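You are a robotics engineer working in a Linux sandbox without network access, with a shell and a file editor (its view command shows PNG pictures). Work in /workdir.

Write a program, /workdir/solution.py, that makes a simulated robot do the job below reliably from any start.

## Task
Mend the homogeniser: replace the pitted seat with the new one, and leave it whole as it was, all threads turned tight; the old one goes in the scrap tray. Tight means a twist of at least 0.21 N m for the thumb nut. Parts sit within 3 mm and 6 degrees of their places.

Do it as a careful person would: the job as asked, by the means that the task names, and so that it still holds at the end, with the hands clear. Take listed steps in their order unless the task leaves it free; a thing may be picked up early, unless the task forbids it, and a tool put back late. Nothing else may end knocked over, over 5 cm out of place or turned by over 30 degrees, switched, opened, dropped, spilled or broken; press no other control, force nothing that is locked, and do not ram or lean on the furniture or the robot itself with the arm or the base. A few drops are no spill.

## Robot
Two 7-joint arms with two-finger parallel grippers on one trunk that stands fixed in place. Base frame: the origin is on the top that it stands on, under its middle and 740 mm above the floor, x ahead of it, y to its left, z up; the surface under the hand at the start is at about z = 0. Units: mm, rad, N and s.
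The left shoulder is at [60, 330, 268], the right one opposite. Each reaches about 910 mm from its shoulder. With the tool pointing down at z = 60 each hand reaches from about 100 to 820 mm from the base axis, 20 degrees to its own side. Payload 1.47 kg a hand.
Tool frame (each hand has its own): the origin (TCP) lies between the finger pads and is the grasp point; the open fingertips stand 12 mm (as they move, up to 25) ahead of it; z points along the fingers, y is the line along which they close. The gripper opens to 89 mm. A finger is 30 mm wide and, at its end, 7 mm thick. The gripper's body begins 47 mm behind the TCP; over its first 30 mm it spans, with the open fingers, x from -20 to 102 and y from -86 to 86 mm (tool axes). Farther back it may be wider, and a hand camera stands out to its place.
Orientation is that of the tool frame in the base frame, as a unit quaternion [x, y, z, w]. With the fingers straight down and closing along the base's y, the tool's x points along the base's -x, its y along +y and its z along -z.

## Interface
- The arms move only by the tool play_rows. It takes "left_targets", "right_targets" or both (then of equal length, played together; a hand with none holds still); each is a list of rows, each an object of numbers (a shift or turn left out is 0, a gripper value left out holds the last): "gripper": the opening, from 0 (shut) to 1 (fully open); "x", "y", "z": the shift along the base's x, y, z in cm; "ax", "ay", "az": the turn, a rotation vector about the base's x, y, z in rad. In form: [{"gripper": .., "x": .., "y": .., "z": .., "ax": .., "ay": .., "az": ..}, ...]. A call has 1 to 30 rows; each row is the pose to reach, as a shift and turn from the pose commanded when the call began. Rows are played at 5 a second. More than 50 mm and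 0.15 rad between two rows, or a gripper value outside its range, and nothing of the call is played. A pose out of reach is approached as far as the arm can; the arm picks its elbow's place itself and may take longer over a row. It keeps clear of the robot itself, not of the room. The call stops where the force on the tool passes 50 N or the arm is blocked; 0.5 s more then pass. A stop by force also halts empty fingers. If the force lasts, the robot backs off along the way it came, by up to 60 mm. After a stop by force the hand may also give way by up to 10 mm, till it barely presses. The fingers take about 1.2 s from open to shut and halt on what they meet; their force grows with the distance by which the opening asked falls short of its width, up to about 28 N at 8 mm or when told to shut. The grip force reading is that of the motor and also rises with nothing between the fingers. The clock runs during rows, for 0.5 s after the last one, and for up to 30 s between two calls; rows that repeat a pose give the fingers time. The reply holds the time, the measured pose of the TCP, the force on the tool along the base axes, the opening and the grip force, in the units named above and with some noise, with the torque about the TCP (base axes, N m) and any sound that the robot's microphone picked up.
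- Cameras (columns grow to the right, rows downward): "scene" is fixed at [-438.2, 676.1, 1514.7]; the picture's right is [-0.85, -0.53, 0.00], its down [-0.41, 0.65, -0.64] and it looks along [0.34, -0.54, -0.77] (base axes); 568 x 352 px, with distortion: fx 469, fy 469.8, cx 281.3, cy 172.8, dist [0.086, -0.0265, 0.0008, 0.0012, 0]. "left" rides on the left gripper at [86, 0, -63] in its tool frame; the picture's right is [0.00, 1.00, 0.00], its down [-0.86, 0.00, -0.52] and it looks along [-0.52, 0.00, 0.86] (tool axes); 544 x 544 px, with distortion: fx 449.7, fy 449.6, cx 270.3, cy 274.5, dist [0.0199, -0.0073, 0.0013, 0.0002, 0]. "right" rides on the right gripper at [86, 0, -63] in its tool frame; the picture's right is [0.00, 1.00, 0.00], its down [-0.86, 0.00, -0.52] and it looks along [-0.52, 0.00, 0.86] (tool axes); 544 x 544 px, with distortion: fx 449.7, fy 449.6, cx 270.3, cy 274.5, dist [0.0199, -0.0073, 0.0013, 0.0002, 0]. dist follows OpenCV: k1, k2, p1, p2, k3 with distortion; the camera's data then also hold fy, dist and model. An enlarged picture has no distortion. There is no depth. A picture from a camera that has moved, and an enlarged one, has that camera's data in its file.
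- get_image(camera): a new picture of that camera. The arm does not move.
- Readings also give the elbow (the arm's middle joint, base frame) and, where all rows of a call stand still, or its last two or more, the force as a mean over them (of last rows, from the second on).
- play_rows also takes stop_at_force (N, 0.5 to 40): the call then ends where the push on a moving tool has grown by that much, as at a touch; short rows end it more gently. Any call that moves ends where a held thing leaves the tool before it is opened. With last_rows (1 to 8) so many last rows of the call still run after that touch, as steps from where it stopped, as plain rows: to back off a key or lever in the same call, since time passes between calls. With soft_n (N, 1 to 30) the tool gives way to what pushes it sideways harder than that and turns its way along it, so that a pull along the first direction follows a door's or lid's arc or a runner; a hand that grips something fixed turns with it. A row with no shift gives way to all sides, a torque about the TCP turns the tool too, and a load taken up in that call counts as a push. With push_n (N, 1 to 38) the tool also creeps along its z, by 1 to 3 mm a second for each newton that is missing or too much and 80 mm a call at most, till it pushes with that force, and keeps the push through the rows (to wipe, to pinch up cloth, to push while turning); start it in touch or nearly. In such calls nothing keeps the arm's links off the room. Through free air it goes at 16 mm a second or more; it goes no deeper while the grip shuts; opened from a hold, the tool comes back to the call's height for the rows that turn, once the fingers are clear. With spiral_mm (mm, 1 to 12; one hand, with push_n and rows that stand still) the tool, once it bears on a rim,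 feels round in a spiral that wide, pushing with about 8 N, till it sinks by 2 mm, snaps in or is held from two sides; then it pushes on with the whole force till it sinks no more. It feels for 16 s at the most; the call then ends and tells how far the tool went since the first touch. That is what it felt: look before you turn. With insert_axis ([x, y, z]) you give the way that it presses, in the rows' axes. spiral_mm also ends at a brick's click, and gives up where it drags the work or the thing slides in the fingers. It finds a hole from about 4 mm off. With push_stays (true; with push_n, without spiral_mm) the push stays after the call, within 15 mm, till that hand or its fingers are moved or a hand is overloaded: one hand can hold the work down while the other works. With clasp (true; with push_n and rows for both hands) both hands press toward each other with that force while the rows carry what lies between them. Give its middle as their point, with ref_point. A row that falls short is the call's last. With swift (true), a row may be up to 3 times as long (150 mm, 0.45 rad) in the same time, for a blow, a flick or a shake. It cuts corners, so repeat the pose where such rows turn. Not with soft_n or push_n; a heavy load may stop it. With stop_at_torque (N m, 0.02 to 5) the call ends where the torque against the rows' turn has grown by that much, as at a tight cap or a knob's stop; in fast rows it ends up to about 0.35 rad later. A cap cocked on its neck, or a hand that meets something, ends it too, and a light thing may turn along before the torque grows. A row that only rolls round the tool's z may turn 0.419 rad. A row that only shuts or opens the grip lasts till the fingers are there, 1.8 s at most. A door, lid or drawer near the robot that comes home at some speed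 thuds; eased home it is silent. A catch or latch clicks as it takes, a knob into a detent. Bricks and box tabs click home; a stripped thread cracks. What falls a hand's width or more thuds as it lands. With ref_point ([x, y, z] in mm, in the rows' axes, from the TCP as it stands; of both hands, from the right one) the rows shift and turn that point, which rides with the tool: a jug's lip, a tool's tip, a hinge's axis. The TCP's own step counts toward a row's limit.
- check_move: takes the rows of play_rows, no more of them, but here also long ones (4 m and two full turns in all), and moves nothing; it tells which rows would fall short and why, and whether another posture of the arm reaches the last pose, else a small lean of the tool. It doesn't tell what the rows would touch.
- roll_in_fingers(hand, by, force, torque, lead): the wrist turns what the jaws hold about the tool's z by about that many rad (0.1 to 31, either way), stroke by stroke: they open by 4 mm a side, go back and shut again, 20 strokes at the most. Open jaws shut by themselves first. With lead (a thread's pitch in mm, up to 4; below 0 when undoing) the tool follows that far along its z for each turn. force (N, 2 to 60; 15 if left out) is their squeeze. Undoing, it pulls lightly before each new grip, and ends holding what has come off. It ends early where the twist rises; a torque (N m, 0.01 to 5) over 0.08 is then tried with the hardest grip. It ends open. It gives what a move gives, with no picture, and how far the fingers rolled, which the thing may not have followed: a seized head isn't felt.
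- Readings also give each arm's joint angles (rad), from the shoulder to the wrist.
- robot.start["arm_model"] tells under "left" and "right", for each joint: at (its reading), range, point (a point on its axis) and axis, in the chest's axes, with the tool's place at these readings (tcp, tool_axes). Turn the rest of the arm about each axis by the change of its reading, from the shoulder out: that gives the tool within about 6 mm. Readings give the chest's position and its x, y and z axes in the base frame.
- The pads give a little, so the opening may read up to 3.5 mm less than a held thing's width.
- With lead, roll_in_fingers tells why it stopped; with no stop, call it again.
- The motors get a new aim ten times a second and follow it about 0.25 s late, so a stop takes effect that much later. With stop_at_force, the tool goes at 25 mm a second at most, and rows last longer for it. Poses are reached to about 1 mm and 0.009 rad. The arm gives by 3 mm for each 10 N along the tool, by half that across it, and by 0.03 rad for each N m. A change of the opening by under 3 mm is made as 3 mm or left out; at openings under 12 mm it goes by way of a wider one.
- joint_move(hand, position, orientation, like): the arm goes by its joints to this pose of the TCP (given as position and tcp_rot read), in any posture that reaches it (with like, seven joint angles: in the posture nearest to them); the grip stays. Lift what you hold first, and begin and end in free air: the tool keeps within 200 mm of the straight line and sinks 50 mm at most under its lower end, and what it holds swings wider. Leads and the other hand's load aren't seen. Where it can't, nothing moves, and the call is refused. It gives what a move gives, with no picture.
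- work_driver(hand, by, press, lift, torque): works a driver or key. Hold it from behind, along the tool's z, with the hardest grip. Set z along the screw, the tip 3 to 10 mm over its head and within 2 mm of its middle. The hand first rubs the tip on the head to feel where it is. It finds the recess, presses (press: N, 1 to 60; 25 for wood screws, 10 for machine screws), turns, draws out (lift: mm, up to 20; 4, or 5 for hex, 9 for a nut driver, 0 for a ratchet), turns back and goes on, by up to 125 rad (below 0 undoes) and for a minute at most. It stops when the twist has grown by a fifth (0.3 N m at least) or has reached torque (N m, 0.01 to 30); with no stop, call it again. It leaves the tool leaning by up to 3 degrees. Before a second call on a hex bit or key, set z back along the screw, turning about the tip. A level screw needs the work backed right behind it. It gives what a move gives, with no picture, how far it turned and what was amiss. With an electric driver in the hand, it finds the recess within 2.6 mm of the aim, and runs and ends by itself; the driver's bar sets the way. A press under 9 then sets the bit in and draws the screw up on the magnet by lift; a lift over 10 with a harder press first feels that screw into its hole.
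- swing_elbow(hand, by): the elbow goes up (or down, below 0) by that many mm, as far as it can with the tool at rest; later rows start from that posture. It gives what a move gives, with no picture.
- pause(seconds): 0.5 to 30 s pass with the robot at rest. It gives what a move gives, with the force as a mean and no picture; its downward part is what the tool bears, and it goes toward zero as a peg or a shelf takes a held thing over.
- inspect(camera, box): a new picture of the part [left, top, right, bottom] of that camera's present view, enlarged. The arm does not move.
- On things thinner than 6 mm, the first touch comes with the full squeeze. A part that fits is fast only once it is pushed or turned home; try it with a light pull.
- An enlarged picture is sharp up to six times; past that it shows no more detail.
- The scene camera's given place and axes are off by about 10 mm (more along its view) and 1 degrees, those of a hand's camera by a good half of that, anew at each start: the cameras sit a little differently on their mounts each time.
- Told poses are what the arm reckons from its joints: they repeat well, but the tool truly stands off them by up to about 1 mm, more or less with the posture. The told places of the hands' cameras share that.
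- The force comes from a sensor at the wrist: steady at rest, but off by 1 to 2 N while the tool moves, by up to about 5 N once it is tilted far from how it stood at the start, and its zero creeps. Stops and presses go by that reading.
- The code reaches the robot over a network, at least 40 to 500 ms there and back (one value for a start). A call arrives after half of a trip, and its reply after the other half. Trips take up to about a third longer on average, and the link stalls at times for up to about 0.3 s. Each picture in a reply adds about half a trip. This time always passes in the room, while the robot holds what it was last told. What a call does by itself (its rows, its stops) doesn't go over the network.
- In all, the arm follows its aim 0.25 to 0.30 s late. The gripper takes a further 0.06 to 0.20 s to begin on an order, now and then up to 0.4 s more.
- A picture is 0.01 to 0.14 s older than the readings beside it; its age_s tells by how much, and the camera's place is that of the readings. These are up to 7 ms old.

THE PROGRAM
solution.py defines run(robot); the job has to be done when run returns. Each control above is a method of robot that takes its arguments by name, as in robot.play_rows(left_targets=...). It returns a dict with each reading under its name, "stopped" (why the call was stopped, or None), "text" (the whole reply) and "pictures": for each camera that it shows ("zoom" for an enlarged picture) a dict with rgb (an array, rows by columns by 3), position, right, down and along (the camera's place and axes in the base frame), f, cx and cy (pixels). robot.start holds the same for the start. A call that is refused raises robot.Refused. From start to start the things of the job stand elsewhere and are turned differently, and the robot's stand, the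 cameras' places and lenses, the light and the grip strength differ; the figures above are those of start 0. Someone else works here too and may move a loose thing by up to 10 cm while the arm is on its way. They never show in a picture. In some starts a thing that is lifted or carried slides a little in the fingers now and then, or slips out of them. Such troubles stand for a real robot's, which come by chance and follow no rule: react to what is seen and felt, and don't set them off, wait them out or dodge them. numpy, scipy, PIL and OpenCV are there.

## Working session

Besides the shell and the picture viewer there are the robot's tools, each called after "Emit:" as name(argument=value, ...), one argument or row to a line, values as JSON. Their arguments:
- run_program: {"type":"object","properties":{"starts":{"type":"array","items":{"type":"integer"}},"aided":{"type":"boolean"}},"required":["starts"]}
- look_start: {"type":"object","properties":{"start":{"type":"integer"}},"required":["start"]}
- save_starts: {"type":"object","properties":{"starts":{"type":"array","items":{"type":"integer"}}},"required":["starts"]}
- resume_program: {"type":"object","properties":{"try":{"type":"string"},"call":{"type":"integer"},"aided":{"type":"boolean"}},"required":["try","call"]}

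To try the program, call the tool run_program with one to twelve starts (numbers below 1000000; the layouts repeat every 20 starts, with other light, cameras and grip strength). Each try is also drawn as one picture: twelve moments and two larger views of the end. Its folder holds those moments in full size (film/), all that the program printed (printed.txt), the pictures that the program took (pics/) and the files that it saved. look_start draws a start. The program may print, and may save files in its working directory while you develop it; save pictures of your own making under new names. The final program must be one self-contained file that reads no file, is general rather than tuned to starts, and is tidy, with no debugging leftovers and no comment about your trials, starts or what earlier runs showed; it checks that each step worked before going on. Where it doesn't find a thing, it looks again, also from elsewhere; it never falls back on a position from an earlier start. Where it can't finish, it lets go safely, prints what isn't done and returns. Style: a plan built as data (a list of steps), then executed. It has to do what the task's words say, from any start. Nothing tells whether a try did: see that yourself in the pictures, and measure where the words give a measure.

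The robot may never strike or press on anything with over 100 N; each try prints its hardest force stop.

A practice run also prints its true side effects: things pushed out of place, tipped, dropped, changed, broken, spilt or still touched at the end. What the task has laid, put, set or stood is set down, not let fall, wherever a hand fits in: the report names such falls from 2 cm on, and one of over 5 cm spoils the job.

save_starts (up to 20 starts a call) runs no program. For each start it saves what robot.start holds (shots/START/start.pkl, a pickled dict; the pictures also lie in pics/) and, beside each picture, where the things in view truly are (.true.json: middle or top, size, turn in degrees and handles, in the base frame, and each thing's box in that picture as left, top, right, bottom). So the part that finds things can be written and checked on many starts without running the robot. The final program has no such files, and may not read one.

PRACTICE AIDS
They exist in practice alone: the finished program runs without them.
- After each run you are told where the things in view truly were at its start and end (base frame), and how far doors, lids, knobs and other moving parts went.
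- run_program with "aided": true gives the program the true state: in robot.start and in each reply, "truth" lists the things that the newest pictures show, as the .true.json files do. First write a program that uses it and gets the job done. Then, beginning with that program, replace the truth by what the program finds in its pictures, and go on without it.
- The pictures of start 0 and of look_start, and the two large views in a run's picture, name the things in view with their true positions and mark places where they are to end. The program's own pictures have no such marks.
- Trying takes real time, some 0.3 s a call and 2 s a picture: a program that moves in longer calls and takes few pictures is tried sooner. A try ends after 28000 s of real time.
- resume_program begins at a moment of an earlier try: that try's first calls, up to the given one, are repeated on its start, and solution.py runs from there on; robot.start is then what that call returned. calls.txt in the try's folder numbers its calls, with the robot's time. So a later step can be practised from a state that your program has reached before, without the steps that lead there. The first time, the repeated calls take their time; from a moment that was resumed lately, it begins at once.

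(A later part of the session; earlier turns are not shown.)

```bash
cd /workdir; ls; ls dev runs | head -100; wc -l src/*.py
```

```text
__pycache__
dev
last.sh
mont.py
pics
runs
shots
solution.py
src
start0
summ.py
dev:
build.sh
dims.py
e1.py
e2.py
e3.py
e4.py
e5.py
e6.py
e7.py
e8.py
ed.py
final.py
head.py
lg.sh
lib0.py
off.py
old_vision.py
resume.py
show.py
spy.py
src_019
t1.py
t10.py
t11.py
t12.py
t13.py
t14.py
t15.py
t16.py
t17.py
t2.py
t3.py
t4.py
t5.py
t6.py
t7.py
t8.py
t9.py
tip.py
view.py

runs:
002_start19
003_start6
004_start6
005_start6
006_start6
007_start6
008_start6
009_start10
009_start12
009_start14
009_start15
009_start17
009_start3
009_start5
009_start9
010_start1
010_start16
010_start2
010_start6
011_start1
011_start16
011_start2
011_start6
012_start1
012_start6
013_start16
013_start17
014_start14
014_start16
014_start17
014_start9
015_start14
015_start16
015_start17
015_start9
016_start17
017_start1
017_start15
017_start17
017_start2
017_start3
017_start9
018_start1
018_start15
018_start17
018_start2
018_start3
018_start9
019_start20
019_start24
019_start27
019_start28
019_start31
019_start33
019_start38
019_start39
020_start39
   19 src/0_head.py
  217 src/1_geometry.py
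  203 src/2_vision.py
  111 src/3_things.py
  190 src/4_scene.py
  158 src/5_hand.py
  459 src/6_job.py
   50 src/7_plan.py
 1407 total
```

```bash
cd /workdir; cat src/0_head.py src/1_geometry.py src/2_vision.py
```

```text
"""Mends the homogeniser: takes it apart, swaps the pitted seat for the new one and builds it up again.

Things are found by drawing models of their edges onto the pictures of the hand cameras. The job is the list
PLAN at the end of this file. Each step looks before it acts, checks what it did, and is tried again if needed.
Lengths are in mm and angles in degrees, unless a name says otherwise; a pose is a 4 x 4 matrix.
"""
import copy
import itertools

import cv2
import numpy as np
from scipy import ndimage, optimize
from scipy.spatial.transform import Rotation


class Trouble(Exception):
    """A step did not go as it should."""


# ------------------------------------------------------------------------------------------------ geometry

inverse = np.linalg.inv


def frame(position=(0, 0, 0), rotation=None):
    pose = np.eye(4)
    pose[:3, 3] = position
    if rotation is not None:
        pose[:3, :3] = rotation.as_matrix()
    return pose


def shift(x=0.0, y=0.0, z=0.0):
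    return frame((x, y, z))


def spin(axis, degrees):
    return frame(rotation=Rotation.from_euler(axis, degrees, degrees=True))


def upright(x, y, z, yaw):
    return shift(x, y, z) @ spin("z", yaw)


def pointing_down(x, y, z, yaw, pitch=0.0):
    """A pose of the tool with its camera on the side that the yaw names; a pitch raises that side."""
    return upright(x, y, z, yaw) @ spin("x", 180) @ spin("y", pitch)


def at_height(pose, z):
    return shift(z=z - pose[2, 3]) @ pose


def turned(pose, degrees):
    """The pose turned about the vertical through its origin."""
    return upright(*pose[:3, 3], degrees) @ shift(*-pose[:3, 3]) @ pose


def nudge(step):
    """The pose for a shift and a rotation vector (rad)."""
    return frame(step[:3], Rotation.from_rotvec(step[3:]))


def step_between(start, end):
    """The shift and the rotation vector (rad), in the base's axes, that lead from one pose to the other."""
    return np.r_[end[:3, 3] - start[:3, 3], Rotation.from_matrix(end[:3, :3] @ start[:3, :3].T).as_rotvec()]


def stepped(pose, step):
    return frame(pose[:3, 3] + step[:3], Rotation.from_rotvec(step[3:]) * Rotation.from_matrix(pose[:3, :3]))


def line(start, end, mm, radians=0.1):
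    """Poses from start (left out) to end, no farther apart than given."""
    step = step_between(start, end)
    count = int(np.ceil(max(np.linalg.norm(step[:3]) / mm, np.linalg.norm(step[3:]) / radians, 0.5)))
    return [stepped(start, step * k / count) for k in range(1, count + 1)]


def apply(pose, points):
    return np.asarray(points, float) @ pose[:3, :3].T + pose[:3, 3]


def wrap(degrees):
    return (degrees + 180.0) % 360.0 - 180.0


def yaw_of(pose):
    return np.degrees(np.arctan2(pose[1, 0], pose[0, 0]))


def heading_of(tool):
    """The side on which a tool has its camera, whatever its pitch."""
    return np.degrees(np.arctan2(tool[0, 1], -tool[1, 1]))


def tilt_of(pose):
    return np.degrees(np.arccos(np.clip(pose[2, 2], -1, 1)))


def apart(one, other):
    """The level distance between two poses."""
    return np.linalg.norm(one[:2, 3] - other[:2, 3])


def unit(vectors):
    return vectors / np.maximum(np.linalg.norm(vectors, axis=-1, keepdims=True), 1e-9)


def grid(half, step, heights=(0,)):
    """Shifts that cover a square round the origin, at each of the heights."""
    across = np.arange(-(half // step), half // step + 1) * step
    return np.array(list(itertools.product(across, across, heights)), float)


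# ------------------------------------------------------------------------------------------------ shapes
# A shape lists its edges as points with tangents, and tells which points it hides from an eye.
# Its weight says how much its edges count when a model is drawn onto a picture.

def slab_crossing(low, high, start, step):
    step = np.where(np.abs(step) < 1e-9, 1e-9, step)
    a, b = (low - start) / step, (high - start) / step
    return np.minimum(a, b), np.maximum(a, b)


def round_edge(x, z, radius, spacing):
    angle = np.linspace(0, 2 * np.pi, max(16, int(2 * np.pi * radius / spacing)), endpoint=False)
    c, s = np.cos(angle), np.sin(angle)
    return np.c_[x + radius * c, radius * s, z + 0 * c], np.c_[-s, c, 0 * c]


def straight_edge(start, end, spacing):
    start, end = np.asarray(start, float), np.asarray(end, float)
    count = max(2, int(np.linalg.norm(end - start) / spacing))
    share = (np.arange(count) + 0.5)[:, None] / count
    return start + share * (end - start), np.tile(unit(end - start), (count, 1))


class Box:
    def __init__(self, length, width, foot, top, x=0.0, y=0.0, weight=1.0):
        self.low = np.array([x - length / 2, y - width / 2, foot])
        self.high = np.array([x + length / 2, y + width / 2, top])
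        self.weight = weight

    def edges(self, eye, spacing):
        lines = []
        for axis, *others in ((0, 1, 2), (1, 0, 2), (2, 0, 1)):
            for ends in itertools.product((self.low, self.high), repeat=2):
                start, end = self.low.copy(), self.high.copy()
                for k, corner in zip(others, ends):
                    start[k] = end[k] = corner[k]
                lines.append(straight_edge(start, end, 2 * spacing))
        return lines

    def hides(self, points, eye):
        near, far = slab_crossing(self.low + 0.15, self.high - 0.15, points, eye - points)
        return np.maximum(near.max(1), 0) < np.minimum(far.min(1), 1)


class Round:
    """A cylinder along z, with a chamfer round its top."""

    def __init__(self, radius, foot, top, x=0.0, chamfer=0.0, weight=1.0):
        self.radius, self.foot, self.top, self.chamfer, self.weight = radius, foot, top, chamfer, weight
        self.centre = np.array([x, 0.0])

    def edges(self, eye, spacing):
        lines = [round_edge(self.centre[0], self.foot, self.radius, spacing),
                 round_edge(self.centre[0], self.top, self.radius - self.chamfer, spacing)]
        towards = eye[:2] - self.centre
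        reach = np.linalg.norm(towards)
        if reach > 1.2 * self.radius:
            for side in (-1, 1):
                angle = np.arctan2(towards[1], towards[0]) + side * np.arccos(self.radius / reach)
                x, y = self.centre + self.radius * np.array([np.cos(angle), np.sin(angle)])
                lines.append(straight_edge((x, y, self.foot), (x, y, self.top - self.chamfer), spacing))
        return lines

    def hides(self, points, eye):
        start, step = points[:, :2] - self.centre, (eye - points)[:, :2]
        a, b = np.maximum((step ** 2).sum(1), 1e-9), (start * step).sum(1)
        square = b ** 2 - a * ((start ** 2).sum(1) - (self.radius - 0.15) ** 2)
        root = np.sqrt(np.maximum(square, 0))
        near, far = slab_crossing(self.foot + 0.15, self.top - 0.15, points[:, 2], eye[2] - points[:, 2])
        near, far = np.maximum(near, (-b - root) / a), np.minimum(far, (root - b) / a)
        return (square > 0) & (np.maximum(near, 0) < np.minimum(far, 1))


class Hole:
    """The mouth of a hole in a face at the given height."""

    def __init__(self, radius, height, x=0.0, weight=1.0):
        self.radius, self.height, self.x, self.weight = radius, height, x, weight

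    def edges(self, eye, spacing):
        return [round_edge(self.x, self.height, self.radius, spacing / 2)]

    def hides(self, points, eye):
        return np.zeros(len(points), bool)


class Rim(Hole):
    """The straight sides of an open tray's rim."""

    def __init__(self, length, width, height, corner, weight=1.0):
        self.half, self.height, self.corner, self.weight = np.array([length, width]) / 2, height, corner, weight

    def edges(self, eye, spacing):
        (x, y), z, corner = self.half, self.height, self.corner
        return [straight_edge(*ends, 2 * spacing) for side in (-1, 1) for ends in (
            ((corner - x, side * y, z), (x - corner, side * y, z)),
            ((side * x, corner - y, z), (side * x, y - corner, z)))]


class Placed:
    """A shape at a pose."""

    def __init__(self, shape, pose, weight=1.0):
        self.shape, self.pose, self.back, self.weight = shape, pose, inverse(pose), weight * shape.weight

    def edges(self, eye, spacing):
        return [(apply(self.pose, points), tangents @ self.pose[:3, :3].T)
                for points, tangents in self.shape.edges(apply(self.back, eye), spacing)]

    def hides(self, points, eye):
        return self.shape.hides(apply(self.back, points), apply(self.back, eye))


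def hidden(shapes, points, eye):
    return np.any([np.zeros(len(points), bool)] + [shape.hides(points, eye) for shape in shapes], axis=0)


def points_on(shapes, spacing=3.0):
    return np.vstack([points for shape in shapes for points, _ in shape.edges(np.zeros(3), spacing)])


# ------------------------------------------------------------------------------------------------ seeing

# The least and the most of log(red / green), log(blue / green) and log(brightness), against the bare bench.
COLOURS = {
    "bench": ((-0.035, -0.035, -0.45), (0.035, 0.035, 0.35)),
    "red": ((0.65, -0.6, -2.0), (2.5, 0.3, 0.6)),
    "green": ((-2.5, -1.2, -1.5), (-0.35, -0.25, 0.6)),
    "tan": ((0.06, -0.7, -1.5), (0.3, -0.13, 0.8)),
    "rust": ((0.2, -1.2, -2.2), (0.65, -0.25, 0.5)),
    "blue": ((-1.2, 0.2, -2.5), (0.1, 1.8, 0.6)),
    "black": ((-0.2, -0.2, -4.0), (0.2, 0.2, -0.15)),
    "steel": ((-0.3, -0.22, -1.3), (0.15, 0.2, 2.0)),
}
EDGE_CONTRAST = 0.3     # the step in tone that counts as half an edge
MODEL_ERROR = 0.5       # by which a true edge may stand off its model


def camera_pose(picture):
    axes = np.array([picture["right"], picture["down"], picture["along"]], float).T
    return frame(picture["position"], Rotation.from_matrix(axes))


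class View:
    """A picture, the true pose of its camera, the shapes that stand before it, and the bench's colour in it.

    Its grain tells for each pixel how clearly an edge runs there, by a vector at twice its normal's angle.
    """

    def __init__(self, picture, pose, screens=(), white=None):
        self.rgb = np.asarray(picture["rgb"], np.float32)
        self.pose, self.eye, self.screens = pose, pose[:3, 3], screens
        self.focal = np.array([picture["f"], picture.get("fy", picture["f"])])
        self.centre = np.array([picture["cx"], picture["cy"]])
        self.distortion = np.asarray(picture.get("dist", np.zeros(5)), float)
        self.tones = cv2.GaussianBlur(np.sqrt(self.rgb + 12), (0, 0), 0.8)
        self.levels = np.log(cv2.GaussianBlur(self.rgb, (0, 0), 2) + 4)
        slope = np.hypot(*np.gradient(self.levels[..., 1]))
        self.plain = cv2.GaussianBlur(slope, (0, 0), 2) < 0.012
        self.white = self.bench_colour() if white is None else white
        dx, dy = (cv2.Sobel(self.tones, cv2.CV_32F, *order, scale=0.125) for order in ((1, 0), (0, 1)))
        xx, yy, xy = (dx * dx).sum(2), (dy * dy).sum(2), (dx * dy).sum(2)
        self.grain = np.dstack([xx - yy, 2 * xy]) / (xx + yy + EDGE_CONTRAST ** 2)[..., None]

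    def project(self, points):
        local = (np.asarray(points, float) - self.eye) @ self.pose[:3, :3]
        depth = np.maximum(local[..., 2], 1.0)
        x, y = np.clip(local[..., 0] / depth, -1.5, 1.5), np.clip(local[..., 1] / depth, -1.5, 1.5)
        k1, k2, p1, p2, k3 = self.distortion
        square = x * x + y * y
        radial = 1 + square * (k1 + square * (k2 + square * k3))
        bent = np.stack([x * radial + 2 * p1 * x * y + p2 * (square + 2 * x * x),
                         y * radial + 2 * p2 * x * y + p1 * (square + 2 * y * y)], -1)
        return bent * self.focal + self.centre

    def contains(self, pixels):
        return ((pixels >= 3) & (pixels <= np.array(self.rgb.shape[1::-1]) - 4)).all(-1)

    def shows(self, points, others=()):
        return self.contains(self.project(points)) & ~hidden([*self.screens, *others], points, self.eye)

    def pick(self, image, points):
        """What the image holds in the pixels that show the points."""
        pixels = np.clip(np.rint(self.project(points)), 0, np.array(self.rgb.shape[1::-1]) - 1).astype(int)
        return image[pixels[..., 1], pixels[..., 0]]

    def bench_colour(self):
        """The colour of the plain patch that covers the most ground in front of the robot."""
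        patches, _ = ndimage.label(ndimage.binary_opening(self.plain, iterations=4))
        ground = grid(380, 8) * (0.45, 1, 0) + (270, 0, 0)
        found = self.pick(patches, ground[self.shows(ground)])
        return np.median(self.levels[patches == np.bincount(found[found > 0], minlength=2).argmax()], axis=0)

    def coloured(self, colour):
        red, green, blue = np.moveaxis(self.levels - self.white, 2, 0)
        low, high = COLOURS[colour]
        hue = np.dstack([red - green, blue - green, green])
        return ((hue > low) & (hue < high)).all(2)

    def bare(self):
        return ndimage.binary_opening(self.coloured("bench") & self.plain, iterations=6)

    def outline(self, shapes, pose):
        """The edges of a body that face this view: their points, their normals in the picture and their weights."""
        eye = apply(inverse(pose), self.eye)
        parts = [(points, tangents, np.full(len(points), shape.weight))
                 for shape in shapes if shape.weight for points, tangents in shape.edges(eye, 1.0)]
        points, tangents, weights = (np.concatenate(column) for column in zip(*parts))
        keep = ~hidden(shapes, points, eye)
        points, ahead = apply(pose, points[keep]), apply(pose, (points + 0.1 * tangents)[keep])
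        along = unit(self.project(ahead) - self.project(points))
        lengths = np.linalg.norm(np.cross(unit(ahead - points), unit(points - self.eye)), axis=1)
        return points, np.c_[-along[:, 1], along[:, 0]], weights[keep] * lengths

    def without(self, shapes):
        """The view with the edges of the shapes, and of the fingers, rubbed out."""
        rubbed, view = np.zeros(self.rgb.shape[:2], bool), copy.copy(self)
        points = np.vstack([points for shape in (*shapes, *self.screens) for points, _ in shape.edges(self.eye, 0.3)])
        pixels = self.project(points[~hidden([*shapes, *self.screens], points, self.eye)])
        rubbed[tuple(np.rint(pixels[self.contains(pixels)]).astype(int).T[::-1])] = True
        view.grain = self.grain * ~ndimage.binary_dilation(rubbed, iterations=3)[..., None]
        return view

    def nearest_edges(self, pixels, normals, reach):
        """For each pixel, how far along its normal the best edge lies, and how clear that is (0 to 1)."""
        offsets = np.arange(-np.ceil(reach) - 1.5, np.ceil(reach) + 1.6, 0.5)
        across = pixels[:, None] + offsets[None, :, None] * normals[:, None]
        sideways = np.c_[normals[:, 1], -normals[:, 0]][:, None]
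        profile = sum(sample(self.tones, across + k * sideways) for k in (-1.2, 0, 1.2)) / 3
        slope = np.linalg.norm(profile[:, 2:] - profile[:, :-2], axis=2)
        before, here, after, offsets = slope[:, :-2], slope[:, 1:-1], slope[:, 2:], offsets[2:-2]
        clear = here / (here + EDGE_CONTRAST)
        merit = ((here >= before) & (here > after)) * clear * np.exp(-(offsets / reach) ** 2)
        rows, best = np.arange(len(pixels)), merit.argmax(1)
        before, here, after = before[rows, best], here[rows, best], after[rows, best]
        fine = 0.25 * (after - before) / np.maximum(2 * here - before - after, 1e-6)
        misses = offsets[best] + np.clip(fine, -0.25, 0.25)
        grain = unit(sample(self.grain, (pixels + misses[:, None] * normals)[None])[0])
        aligned = np.clip(((grain * doubled(normals)).sum(1) - 0.4) / 0.4, 0, 1)
        return misses, clear[rows, best] * (merit[rows, best] > 0) * aligned


def doubled(normals):
    x, y = normals.T
    return np.c_[x * x - y * y, 2 * x * y]


def sample(image, pixels):
    pixels = pixels.astype(np.float32)
    return cv2.remap(image, pixels[..., 0], pixels[..., 1], cv2.INTER_LINEAR, borderMode=cv2.BORDER_REPLICATE)


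def search(view, shapes, trials, blur, others=(), count=4):
    """Slides a body about and returns the few best placings; each trial is a pose and the shifts to try with it."""
    grain, found = cv2.GaussianBlur(view.grain, (0, 0), blur), []
    for pose, some in ((pose, shifts[k:k + 1500]) for pose, shifts in trials for k in range(0, len(shifts), 1500)):
        middle = some.mean(0)
        points, normals, weights = view.outline(shapes, shift(*middle) @ pose)
        open_to_view = np.flatnonzero(~hidden(others, points, view.eye))
        if len(open_to_view) < 12:
            continue
        few = open_to_view[np.linspace(0, len(open_to_view) - 1, min(len(open_to_view), 160)).astype(int)]
        wanted = doubled(normals[few]) * weights[few, None] / weights[few].sum()
        pixels = view.project(points[few][None] + (some - middle)[:, None])
        scores = np.einsum("spk,pk->s", sample(grain, pixels) * view.contains(pixels)[..., None], wanted)
        found += [(scores[k], shift(*some[k]) @ pose) for k in np.argsort(-scores)[:30]]
    best, probe = [], np.array([[0, 0, 0], [20, 0, 0], [0, 0, 20]])
    for _, pose in sorted(found, key=lambda item: -item[0]):
        if len(best) < count and all(np.abs(apply(pose, probe) - apply(other, probe)).max() > 5 for other in best):
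            best.append(pose)
    return best


def fit(view, shapes, pose, leeway, others, reach, axes, least_shown):
    """Draws a body's edges onto those in the view, from up to reach pixels off.

    The leeway tells how far the pose may go along and about the given axes; a 0 keeps that part as it is.
    Returns the pose and the share of its edges that the view bears out. Hidden edges do not count against it,
    as long as the share least_shown is left.
    """
    stiffness = 1 / np.maximum(np.r_[leeway[:3], np.radians(leeway[3:])], 1e-6) ** 2
    slack = max(1.0, MODEL_ERROR * view.focal[0] / np.linalg.norm(pose[:3, 3] - view.eye))
    gone, support = np.zeros(6), 0.0
    for near in np.r_[np.geomspace(reach, 1.5 * slack, 6), 1.5 * slack]:
        points, normals, weights = view.outline(shapes, pose)
        shown, whole = view.shows(points, others), weights.sum()
        if shown.sum() < 12:
            return pose, 0.0
        points, normals, weights = points[shown], normals[shown], weights[shown]
        pivot = shift(*pose[:3, 3] - axes[:3, 3]) @ axes
        pixels, local = view.project(points), apply(inverse(pivot), points)
        slopes = np.transpose([((view.project(apply(pivot @ nudge(1e-4 * axis), local)) - pixels) * normals).sum(1)
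                               for axis in np.eye(6)]) * 1e4
        misses, clear = view.nearest_edges(pixels, normals, near)
        step = np.zeros(6)
        for _ in range(8):
            heed = slopes.T * weights * clear ** 2 / (1 + ((misses - slopes @ step) / max(0.5, near / 3)) ** 2)
            step = np.linalg.solve(heed @ slopes + np.diag(stiffness), heed @ misses - stiffness * gone)
        gone += step
        pose = pivot @ nudge(step) @ inverse(pivot) @ pose
        borne = np.minimum(clear / 0.5, 1) * (np.abs(misses - slopes @ step) < slack)
        support = borne @ weights / max(weights.sum(), least_shown * whole)
    return pose, support


def hand_eye(sightings, points, guess):
    """From pairs of a camera's pose and the pose at which it saw an upright body on the bench, works out
    the change of the camera's pose on its mount, and the body's pose, with which they all agree."""

    def unpack(values):
        return nudge(values[:6]), guess @ upright(values[6], values[7], 0, values[8])

    def image(camera, pose):
        local = apply(inverse(camera) @ pose, points)
        return 450 * local[:, :2] / local[:, 2:]

    def misses(values):
        change, pose = unpack(values)
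        pixels = [image(camera @ change, pose) - image(camera, seen) for camera, seen in sightings]
        return np.r_[np.ravel(pixels) / np.sqrt(len(points)), values[:3] / 20, values[3:6] / 0.04]

    return unpack(optimize.least_squares(misses, np.zeros(9), x_scale=[1] * 3 + [0.01] * 3 + [1] * 3).x)
```

```bash
cd /workdir; cat src/3_things.py src/4_scene.py
```

```text
# ------------------------------------------------------------------------------------------------ things

STUD_TOP = 121.0        # heights on the block count from the bench
THREAD_START = 113.5    # where a nut's foot rests before the thread takes it
PITCH = 1.25
TRAY_FLOOR = 4.0


class Thing:
    """What is known of a thing. Its frame has the origin in the middle of its foot and x along its length.

    width is what the fingers span, grasp the height of the TCP over its foot. It belongs on its base at the
    pose home, and gets there by sliding down as far as slide.
    """

    def __init__(self, name, shapes, colour, width=0.0, grasp=130.0, base=None, home=None, slide=0.0):
        self.name, self.shapes, self.colour, self.width, self.grasp = name, shapes, colour, width, grasp
        self.base, self.home, self.slide = base, home, slide
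        self.on, self.offset = base, home       # the thing or hand that bears it, and its pose there
        self.fallen = False                     # whether it was let fall, and so may lie in any way
        self.points = points_on(shapes)
        self.middle = (self.points.min(0) + self.points.max(0)) / 2
        self.core = self.middle + 0.7 * (self.points - self.middle)
        self.radius = np.linalg.norm(self.points[:, :2], axis=1).max()
        self.round = not any(isinstance(shape, Box) for shape in shapes)

    @property
    def pose(self):
        return self.offset if self.on is None else self.on.pose @ self.offset

    @property
    def place(self):
        return self.base.pose @ self.home

    @property
    def fitted(self):
        """Whether it is on its base, though maybe not right down."""
        return self.base is not None and self.on is self.base

    @property
    def centre(self):
        return apply(self.pose, self.middle)

    @property
    def bottom(self):
        return apply(self.pose, self.points)[:, 2].min()

    @property
    def tipped(self):
        return tilt_of(self.pose) > 12

    @property
    def parked(self):
        """Whether it stands upright on the bench or in a tray."""
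        return not self.fitted and tilt_of(self.pose) < 3 and self.bottom < TRAY_FLOOR + 2

    def put(self, pose, on=None):
        self.on, self.offset = on, pose if on is None else inverse(on.pose) @ pose

    def chain(self):
        """The things that bear it, from the lowest up, and itself."""
        return (self.on.chain() if isinstance(self.on, Thing) else []) + [self]

    def is_home(self):
        """Whether it sits within 3 mm and 6 degrees of its place; it cannot lie deeper than that."""
        off = inverse(self.place) @ self.pose
        askew = 0 if self.round else abs(wrap(2 * yaw_of(off))) / 2
        return self.fitted and np.linalg.norm((*off[:2, 3], max(off[2, 3], 0))) < 3 and max(tilt_of(off), askew) < 6

    def attitudes(self, way):
        """Its poses, with the middle at the origin, when "standing" or "lying" on the flat, or "perched" on others."""
        if self.round:
            leans = [("y", lean) for lean in {"standing": [0], "lying": [41, 90, 180],
                                              "perched": [0, 20, 40, 65, 90, 135, 180]}[way]]
        else:
            leans = {"standing": [("y", 0)], "lying": [],
                     "perched": list(zip("yyyyyxx", (-22, -10, 0, 10, 22, -20, 20)))}[way]
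        before = 0 if self.offset is None else yaw_of(self.pose)
        return [spin("z", before + turn) @ spin(axis, lean) @ shift(*-self.middle) for axis, lean in leans
                for turn in (range(-90, 90, 6) if not self.round else range(0, 360, 20) if lean % 180 else [0])]


def make_things():
    ends = (-40, 40)
    tray = [Rim(130, 110, 17, 8), Box(126, 106, 0, TRAY_FLOOR, weight=0),
            *(Box(128, 3, 0, 17, y=y, weight=0) for y in (-52.5, 52.5)),
            *(Box(3, 108, 0, 17, x=x, weight=0) for x in (-62.5, 62.5))]
    seat = [Round(12, 0, 17, weight=0.4), Hole(12, 17, weight=0.3), Hole(11, 18, weight=0.3), Hole(3, 18), Hole(3, 0)]
    nut = [Round(8, 0, 5.5), Round(14.4, 5.5, 17), Hole(4.2, 17), Hole(4.2, 0)]
    block = Thing("block", [Box(170, 120, 0, 8.5), Box(111.6, 60, 8.5, 29.6),
                            *(Round(3.9, 30, 100, x, weight=0.5) for x in ends),
                            *(Round(3.9, 100, STUD_TOP, x, chamfer=1) for x in ends)], "steel")
    guide = Thing("guide", [Box(106, 38, 0, 28), *(Hole(5, z, x) for x in ends for z in (0, 28))], "tan",
                  38, 37.5, block, shift(z=30), 91)
    plunger = Thing("plunger", [Round(6, 0, 20), Round(13, 20, 28), Round(4.3, 28, 70, chamfer=1.3)], "steel",
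                    8, 78, guide, shift(z=12), 16)
    things = {thing.name: thing for thing in (
        block, guide, plunger,
        Thing("spring", [Round(10, 2, 22), Hole(6, 22)], "blue", 21, 32, plunger, shift(z=28), 42),
        Thing("yoke", [Box(106, 26, 0, 12), *(Hole(5, z, x) for x in (0, *ends) for z in (0, 12))], "steel",
              26, 26.5, block, shift(z=94), 27),
        Thing("first nut", nut, "black", 29, 27.5, block, shift(40, 0, 106), 15),
        Thing("second nut", nut, "black", 29, 27.5, block, shift(-40, 0, 106), 15),
        Thing("pitted seat", seat, "rust", 24, 32.5, block, shift(z=24), 6),
        Thing("new seat", seat, "steel", 24, 32.5, block, shift(z=24), 6),
        Thing("scrap tray", tray, "red"),
        Thing("spares tray", tray, "green"))}
    things["new seat"].on, things["new seat"].offset = things["spares tray"], shift(z=TRAY_FLOOR)
    return things


# ------------------------------------------------------------------------------------------------ the scene

SURE = 0.45     # the least score for which a thing counts as seen
WAYS = (("standing", 0.0), ("lying", 0.03), ("perched", 0.1))   # in which a thing may rest, and the doubt of each


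class Scene:
    """Where the things are believed to be, and the ways to check that against a view."""

    def __init__(self):
        self.things, self.bench = make_things(), Bench()
        self.trays = [self.things["scrap tray"], self.things["spares tray"]]
        self.dead_ends = []     # places where a closer look did not bear out a find

    def known(self):
        return [thing for thing in self.things.values() if thing.chain()[0].offset is not None]

    def load(self, thing):
        """The thing and all that it bears."""
        return [other for other in self.things.values() if thing in other.chain()]

    def besides(self, thing):
        return [other for other in self.known() if thing not in other.chain()]

    def whole(self, thing):
        """The shapes of the thing and of all that it bears, in its frame."""
        return thing.shapes + [Placed(shape, other.offset) for other in self.things.values() if other.on is thing
                               for shape in self.whole(other)]

    def tray_at(self, pose):
        return next((tray for tray in self.trays if tray.offset is not None
                     and (np.abs(inverse(tray.pose) @ pose)[:2, 3] < (61, 51)).all()), None)

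    def shapes_of(self, things):
        return [Placed(shape, thing.pose) for thing in things for shape in thing.shapes]

    def recognise(self, view, thing, trials, leeway, blur=1.5, axes=np.eye(4), with_load=False):
        """The best fit to the thing's edges and colour that the trials lead to, and its score (0 to 1)."""
        shapes = self.whole(thing) if with_load else thing.shapes
        others = self.shapes_of(other for other in (self.besides(thing) if with_load else self.known())
                                if other is not thing)
        coloured, best = view.coloured(thing.colour), (None, 0.0)
        for pose in search(view, shapes, trials, blur, others):
            pose, support = fit(view, shapes, pose, leeway, others, 2 + 2 * blur, axes, 0.6 if with_load else 0.35)
            core = apply(pose, thing.core)
            core = core[view.shows(core, others)]
            share = view.pick(coloured, core).sum() / max(len(core), 1)
            best = max(best, (pose, support * min(1.0, share / 0.5)), key=lambda item: item[1])
        return best

    def in_fingers(self, view, thing):
        axes, middle = thing.on.pose, shift(*thing.middle)
        shifts = apply(axes, grid(8, 1, (-0.6, 0.6))[:, (0, 2, 1)]) - axes[:3, 3]
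        trials = [(thing.pose @ middle @ spin("y", pitch) @ inverse(middle), shifts)
                  for pitch in ((0, -9, 9) if thing.round else (0, -5, 5, -10, 10))]
        leeway = (3, 1, 1, 0, 0.5, 0) if thing.round else (3, 1, 1, 0, 2, 0.5)
        return self.recognise(view, thing, trials, leeway, axes=axes)

    def on_base(self, view, thing):
        trials = [(thing.place @ shift(z=z), grid(0, 1, range(-3, 3))) for z in np.arange(0, thing.slide + 3, 6)]
        leeway = (1, 0.1, 3, 0, 0, 0) if thing.round else (1, 1, 3, 1, 1, 1)
        return self.recognise(view, thing, trials, leeway, axes=spin("z", yaw_of(view.pose)))

    def standing(self, view, thing):
        turns = (0,) if thing.round else (0, -3, 3)
        trials = [(turned(thing.pose, turn), grid(10, 1)) for turn in turns]
        return self.recognise(view, thing, trials, (3, 3, 0, 0, 0, max(turns)))

    def anywhere(self, view, thing, way):
        """Tries the thing, at rest on whatever is known to be there, wherever the view shows its colour."""
        step = 6 if thing.radius > 70 else 3
        likely = ndimage.binary_closing(view.coloured(thing.colour) & ~view.bare(), iterations=2 * step)
        spots, relief = grid(500, step) + (*view.eye[:2], 0), self.bench.relief(self.besides(thing) if thing.base else [])
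        if thing.base:
            spots = spots[self.bench.at(ndimage.binary_dilation(self.bench.bare, iterations=4), spots)]
        if way == "perched":
            spots = spots[self.bench.at(self.bench.widened(relief, thing.radius) > TRAY_FLOOR, spots)]
        for taken in self.dead_ends + [other.centre for other in self.besides(thing) if other.shapes is thing.shapes]:
            spots = spots[np.linalg.norm((spots - taken)[:, :2], axis=1) > 15]
        trials, ground = [], self.bench.at(relief, spots)
        for pose in thing.attitudes(way):
            body = apply(pose, thing.points)
            some = spots + np.outer(ground - body[:, 2].min(), (0, 0, 1))
            if way == "perched":
                body = body[::len(body) // 40 + 1] * (0.7, 0.7, 1)
                some[:, 2] = np.maximum(some[:, 2], (self.bench.at(relief, spots[:, None] + body) - body[:, 2]).max(1))
            some = some[view.pick(likely, some) & ((ground <= TRAY_FLOOR) | (way == "perched"))]
            trials.append((pose, some[view.shows(some)]))
        if not thing.base:
            leeway = (8, 8, 5, 0.5, 0.5, 5)
        elif way == "perched":
            leeway = (8, 8, 0 if thing.round else 5, 10, 10, 10)
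        else:
            leeway = (8, 8, 0, 0, 0, 10)
        return self.recognise(view, thing, trials, leeway, step / 2, with_load=True)

    def confirm(self, view, thing):
        """Looks for the thing close to where it is believed to be, and notes its pose if it is there."""
        held, before = isinstance(thing.on, Hand), thing.centre
        if thing.fallen and not held:
            there = self.discover([view], thing) and np.linalg.norm((thing.centre - before)[:2]) < 20
            thing.fallen = not (there and thing.parked)
            return there
        where = self.in_fingers if held else self.on_base if thing.fitted else self.standing
        pose, score = where(view, thing)
        if score > SURE:
            thing.put(pose, thing.on)
        return score > SURE

    def discover(self, views, thing):
        """Looks for the thing all over the views, and notes the likeliest pose, if there is any."""
        finds = []
        for view in views:
            unexplained = view.without(self.shapes_of(self.besides(thing)))
            for way, doubt in WAYS if thing.base else WAYS[:1]:
                pose, score = self.anywhere(unexplained, thing, way)
                if score and (way != "perched" or apply(pose, thing.points)[:, 2].min() > -2.5):
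                    finds.append((score - doubt, pose, None))
            if thing.base:
                pose, score = self.on_base(view, thing)
                finds.append((score + 0.03, pose, thing.base))
        score, pose, base = max(finds, key=lambda item: item[0], default=(0, None, None))
        if score > SURE and thing.base:
            thing.put(pose, base or self.tray_at(pose))
            thing.fallen |= not (thing.parked or thing.fitted)
        elif score > SURE:
            thing.put(upright(*pose[:2, 3], 0, yaw_of(pose)))
        return score > SURE


class Bench:
    """A map of the bench from above. Whatever has not been seen to be bare counts as tall."""

    CELL = 4.0
    TALL = 270.0
    ROBOT = ((0, 0, 68), (60, 330, 130), (60, -330, 130))   # x, y and radius of the post and of the arms' feet

    def __init__(self):
        x, y = np.meshgrid(np.arange(-300, 900, self.CELL), np.arange(-1000, 1000, self.CELL), indexing="ij")
        self.cells = np.dstack([x, y, 0 * x])
        self.bare = np.zeros(x.shape, bool)
        self.robot = np.any([np.hypot(x - ahead, y - aside) < radius for ahead, aside, radius in self.ROBOT], axis=0)

    def index(self, points):
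        cells = np.rint((points[..., :2] - self.cells[0, 0, :2]) / self.CELL)
        return np.clip(cells, 0, np.array(self.bare.shape) - 1).astype(np.int32)

    def at(self, layer, points):
        return layer[tuple(np.moveaxis(self.index(points), -1, 0))]

    def under(self, points):
        corners = cv2.convexHull(np.ascontiguousarray(self.index(points)[:, ::-1]))
        return cv2.fillConvexPoly(np.zeros(self.bare.shape, np.uint8), corners, 1) > 0

    def learn(self, views, things):
        """Notes what the views show to be bare; the known things and their shadows stand on bare bench, too."""
        cells = self.cells.reshape(-1, 3)
        for view in views:
            self.bare |= (view.shows(cells) & view.pick(view.bare(), cells)).reshape(self.bare.shape)
        for thing in things:
            self.bare |= ndimage.distance_transform_edt(~self.under(apply(thing.pose, thing.points))) * self.CELL < 40
        self.bare = ~ndimage.binary_opening(~self.bare, iterations=3, border_value=1)

    def relief(self, things, margin=0.0):
        """How high the things stand in each cell, or within the margin of it."""
        ground = np.zeros(self.bare.shape)
        for thing in things:
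            for shape in (shape for shape in thing.shapes if not isinstance(shape, Hole)):
                points = apply(thing.pose, points_on([shape], 10))
                ground = np.maximum(ground, self.under(points) * points[:, 2].max())
        return self.widened(ground, margin)

    def heights(self, things, margin=0.0):
        """The relief, together with the robot and all that is unknown."""
        return np.maximum(self.relief(things, margin), self.widened(self.TALL * (self.robot | ~self.bare), margin))

    def widened(self, ground, margin):
        return ndimage.maximum_filter(ground, 2 * int(margin / self.CELL) + 1)

    def lowest(self, ground, body, pose):
        """The height of the pose at which the body (points in its frame) would touch down."""
        points = apply(pose, body)
        return pose[2, 3] + (self.at(ground, points) - points[:, 2]).max()

    def spots(self, things, room):
        """Places with so much bare bench round them."""
        free = ndimage.distance_transform_edt(self.heights(things) == 0) * self.CELL > room
        return self.cells[::5, ::5][free[::5, ::5]]
```

```bash
cd /workdir; cat src/5_hand.py src/7_plan.py
```

```text
# ------------------------------------------------------------------------------------------------ hands

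FULL_GAP = 88.8


def fingertip(gap):
    """How far the fingertips stand ahead of the TCP."""
    return 25 - 13 * (gap / FULL_GAP) ** 2


def fingers(gap):
    """The fingers as boxes in the tool's frame, widening towards the wrist."""
    return [Box(30, thick, -47, ahead, y=side * (gap + thick) / 2)
            for side in (-1, 1) for thick, ahead in ((8, fingertip(gap)), (15, 0), (28, -20))]


def hull(gap):
    """Points round the whole hand, in the tool's frame: fingers, body, camera with its bracket, and wrist."""
    return points_on(fingers(gap) + [Box(44, gap + 84, -77, -47), Box(42, 50, -90, -47, x=81),
                                     Box(40, 50, -90, -67, x=40), Box(80, 80, -250, -120)], 5)


class Hand:
    """One arm: its readings, the pose last commanded (aim), its camera and what it holds."""

    def __init__(self, robot, side):
        self.robot, self.side = robot, side
        self.sign = 1 if side == "left" else -1
        self.shoulder = shift(60, 330 * self.sign)
        self.rest = pointing_down(330, 620 * self.sign, 400, 0)
        self.note(robot.start)
        self.aim = self.pose
        self.camera = inverse(self.pose) @ camera_pose(robot.start["pictures"][side])   # in the tool's frame
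        self.white = None
        self.held, self.span = None, 0.0

    def note(self, reply):
        side = self.side
        self.pose = frame(reply[f"{side}_position"], Rotation.from_quat(reply[f"{side}_tcp_rot"]))
        self.gap = reply[f"{side}_finger_gap"]
        self.twist = reply[f"{side}_ft_torque"][2]
        self.wrist = self.sign * np.degrees(reply[f"{side}_joint angles"][6])

    def look(self):
        picture = self.robot.get_image(camera=self.side)["pictures"][self.side]
        view = View(picture, self.pose @ self.camera, [Placed(box, self.pose) for box in fingers(self.gap)], self.white)
        self.white = view.white
        return view

    def bearing(self, pose):
        return np.degrees(np.arctan2(*(pose - self.shoulder)[1::-1, 3]))

    def winding(self, pose):
        """About how far the wrist is turned from the middle of its range in that pose."""
        return wrap(heading_of(pose) - self.bearing(pose))

    def turn_to(self, pose):
        """The turn about the vertical that leads to the pose without passing the wrist's limit."""
        now = self.wrist + wrap(self.winding(self.aim) - self.wrist)
        return self.winding(pose) - now + wrap(self.bearing(pose) - self.bearing(self.aim))

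    def stretch(self, pose):
        """How awkward the place is for this arm: near 0 where it is easy, over 1 where it is hardly in reach."""
        distance = apart(pose @ shift(z=-150), self.shoulder)
        return (distance / 690) ** 6 + (205 / max(distance, 1)) ** 8 + distance / 4000

    def strain(self, pose):
        """The stretch, the winding, and how far the fingers point away from the arm, which lets the wrist hang low."""
        slant = pose[:2, 2]
        outward = max(0, slant @ unit((pose - self.shoulder)[:2, 3])) * np.linalg.norm(slant)
        return self.stretch(pose) + (self.winding(pose) / 140) ** 4 + (outward / 0.35) ** 4

    def rows(self, poses, gap=None):
        rows, turn = [], np.zeros(3)
        for pose in poses:
            step = step_between(self.aim, pose)
            turn = min(step[3:], step[3:] - 2 * np.pi * unit(step[3:]), key=lambda way: np.linalg.norm(way - turn))
            rows.append(dict(zip(("x", "y", "z", "ax", "ay", "az"), map(float, (*step[:3] / 10, *turn)))))
        if gap is not None:
            rows[0]["gripper"] = float(np.clip(gap / FULL_GAP, 0, 1))
        return {f"{self.side}_targets": rows}

    def can_play(self, poses):
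        some = poses[::-(len(poses) // 30 + 1)][::-1]
        return "fall short" not in self.robot.check_move(**self.rows(some))["text"]

    def play(self, poses, gap=None, **guard):
        """Plays the poses as rows, and tells whether the guard (a stop at a force or torque) ended them."""
        for first in range(0, len(poses), 30):
            path = [self.aim] + poses[first:first + 30]
            reply = self.robot.play_rows(**self.rows(path[1:], gap), **guard)
            self.note(reply)
            stop = reply["stopped"]
            if stop:
                path = [pose for start, end in zip(path, path[1:]) for pose in line(start, end, 0.5, 0.01)]
            self.aim = min(path if stop else path[-1:], key=self.miss)
            short = self.miss(self.aim) > 4 and "out of reach" in reply["text"]
            if self.miss(self.aim) > 4:
                self.aim = self.pose
            if self.held and ("left the tool" in (stop or "") or abs(self.gap - self.span) > 5):
                raise Trouble(f"the {self.let_go(fallen=True).name} slipped out of the fingers")
            if (stop or short) and not (stop and (guard or gap is not None)):
                raise Trouble(f"the {self.side} hand could not go on ({stop or 'out of reach'})")
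            if stop:
                return True
        return False

    def miss(self, pose):
        return np.linalg.norm(step_between(pose, self.pose) * ([1] * 3 + [50] * 3))

    def move(self, pose, mm=25.0, gap=None, **guard):
        return self.play(line(self.aim, pose, mm), gap, **guard)

    def move_to_height(self, z, mm=25.0, **guard):
        return self.move(at_height(self.aim, z), mm, **guard)

    def raise_elbow(self):
        """An elbow that has swung aside uses up the wrist's range, and is brought back up."""
        if abs(wrap(self.wrist - self.winding(self.aim))) > 25:
            self.note(self.robot.swing_elbow(hand=self.side, by=300))

    def grip(self, gap):
        """Sets the fingers; a jolt halts them, so they get a second order then."""
        if self.play([self.aim], gap):
            self.play([self.aim], gap)

    def seize(self, thing):
        """Takes note that the shut fingers hold the thing; they have centred it and turned it their way."""
        least, most = (-14, 8) if thing.fallen and thing.round else (-4, 2.5)
        if not least < self.gap - thing.width < most:
            raise Trouble(f"the fingers missed the {thing.name}")
        local = inverse(self.pose) @ thing.pose @ shift(*thing.middle)
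        lean = spin("y", np.degrees(np.arctan2(local[0, 2], local[2, 2])) if thing.tipped and thing.round else 180)
        about = spin("z", 180 if thing.round or local[0, 0] > 0 else 0)
        thing.put(self.pose @ shift(local[0, 3], 0, local[2, 3]) @ lean @ about @ shift(*-thing.middle), self)
        self.held, self.span = thing, self.gap

    def let_go(self, fallen=False):
        """Takes note that the thing has left the fingers: down onto its base if it was over it, else the bench."""
        thing, self.held = self.held, None
        thing.fallen |= fallen
        if apart(thing.pose, thing.place) < 5:
            thing.put(thing.place, thing.base)
        else:
            thing.put(upright(*thing.centre[:2], 0, yaw_of(thing.pose)))
        return thing

    def feel(self):
        """Feels round for the hole that the held thing has just missed, and follows it in."""
        self.note(self.robot.play_rows(**self.rows([self.aim]), push_n=8, spiral_mm=4))
        self.aim = self.pose

    def turn(self, degrees, **guard):
        """Turns the tool about the vertical and follows a thread as it does so; above 0 undoes."""
        end = shift(z=PITCH * degrees / 360) @ turned(self.aim, degrees)
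        return self.play(line(self.aim, end, 10, 0.4), **guard)


# ------------------------------------------------------------------------------------------------ the plan

PLAN = [
    ("survey",),
    ("calibrate", "left"),
    ("calibrate", "right"),
    ("unscrew", "first nut"),
    ("unscrew", "second nut"),
    ("take_off", "yoke"),
    ("take_off", "guide"),
    ("scrap", "pitted seat"),
    ("fit", "new seat"),
    ("fit", "guide"),
    ("fit", "plunger"),
    ("fit", "spring"),
    ("fit", "yoke"),
    ("fit", "second nut"),
    ("fit", "first nut"),
    ("run_down", "first nut"),
    ("run_down", "second nut"),
    ("tighten", "second nut"),
    ("tighten", "first nut"),
    ("tighten", "second nut"),
    ("inspect", "yoke", "first nut", "second nut"),
]
TRIES = 5


def run(robot):
    job = Job(robot)

    def attempt(action, *names):
        try:
            getattr(job, action)(*names)
            return True
        except (Trouble, robot.Refused) as trouble:
            print(f"{action.replace('_', ' ')} {', '.join(names)}: {trouble}")
            return False

    def perform(step):
        for _ in range(TRIES):
            if attempt(*step):
                return True
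            if not any(map(attempt, ("free_hand", "free_hand", "set_down"))):
                break
        return False

    left = list(itertools.dropwhile(perform, PLAN))
    attempt("stand_clear")
    print("Not done: " + "; ".join(" ".join(step) for step in left) if left else "The homogeniser is mended.")
```

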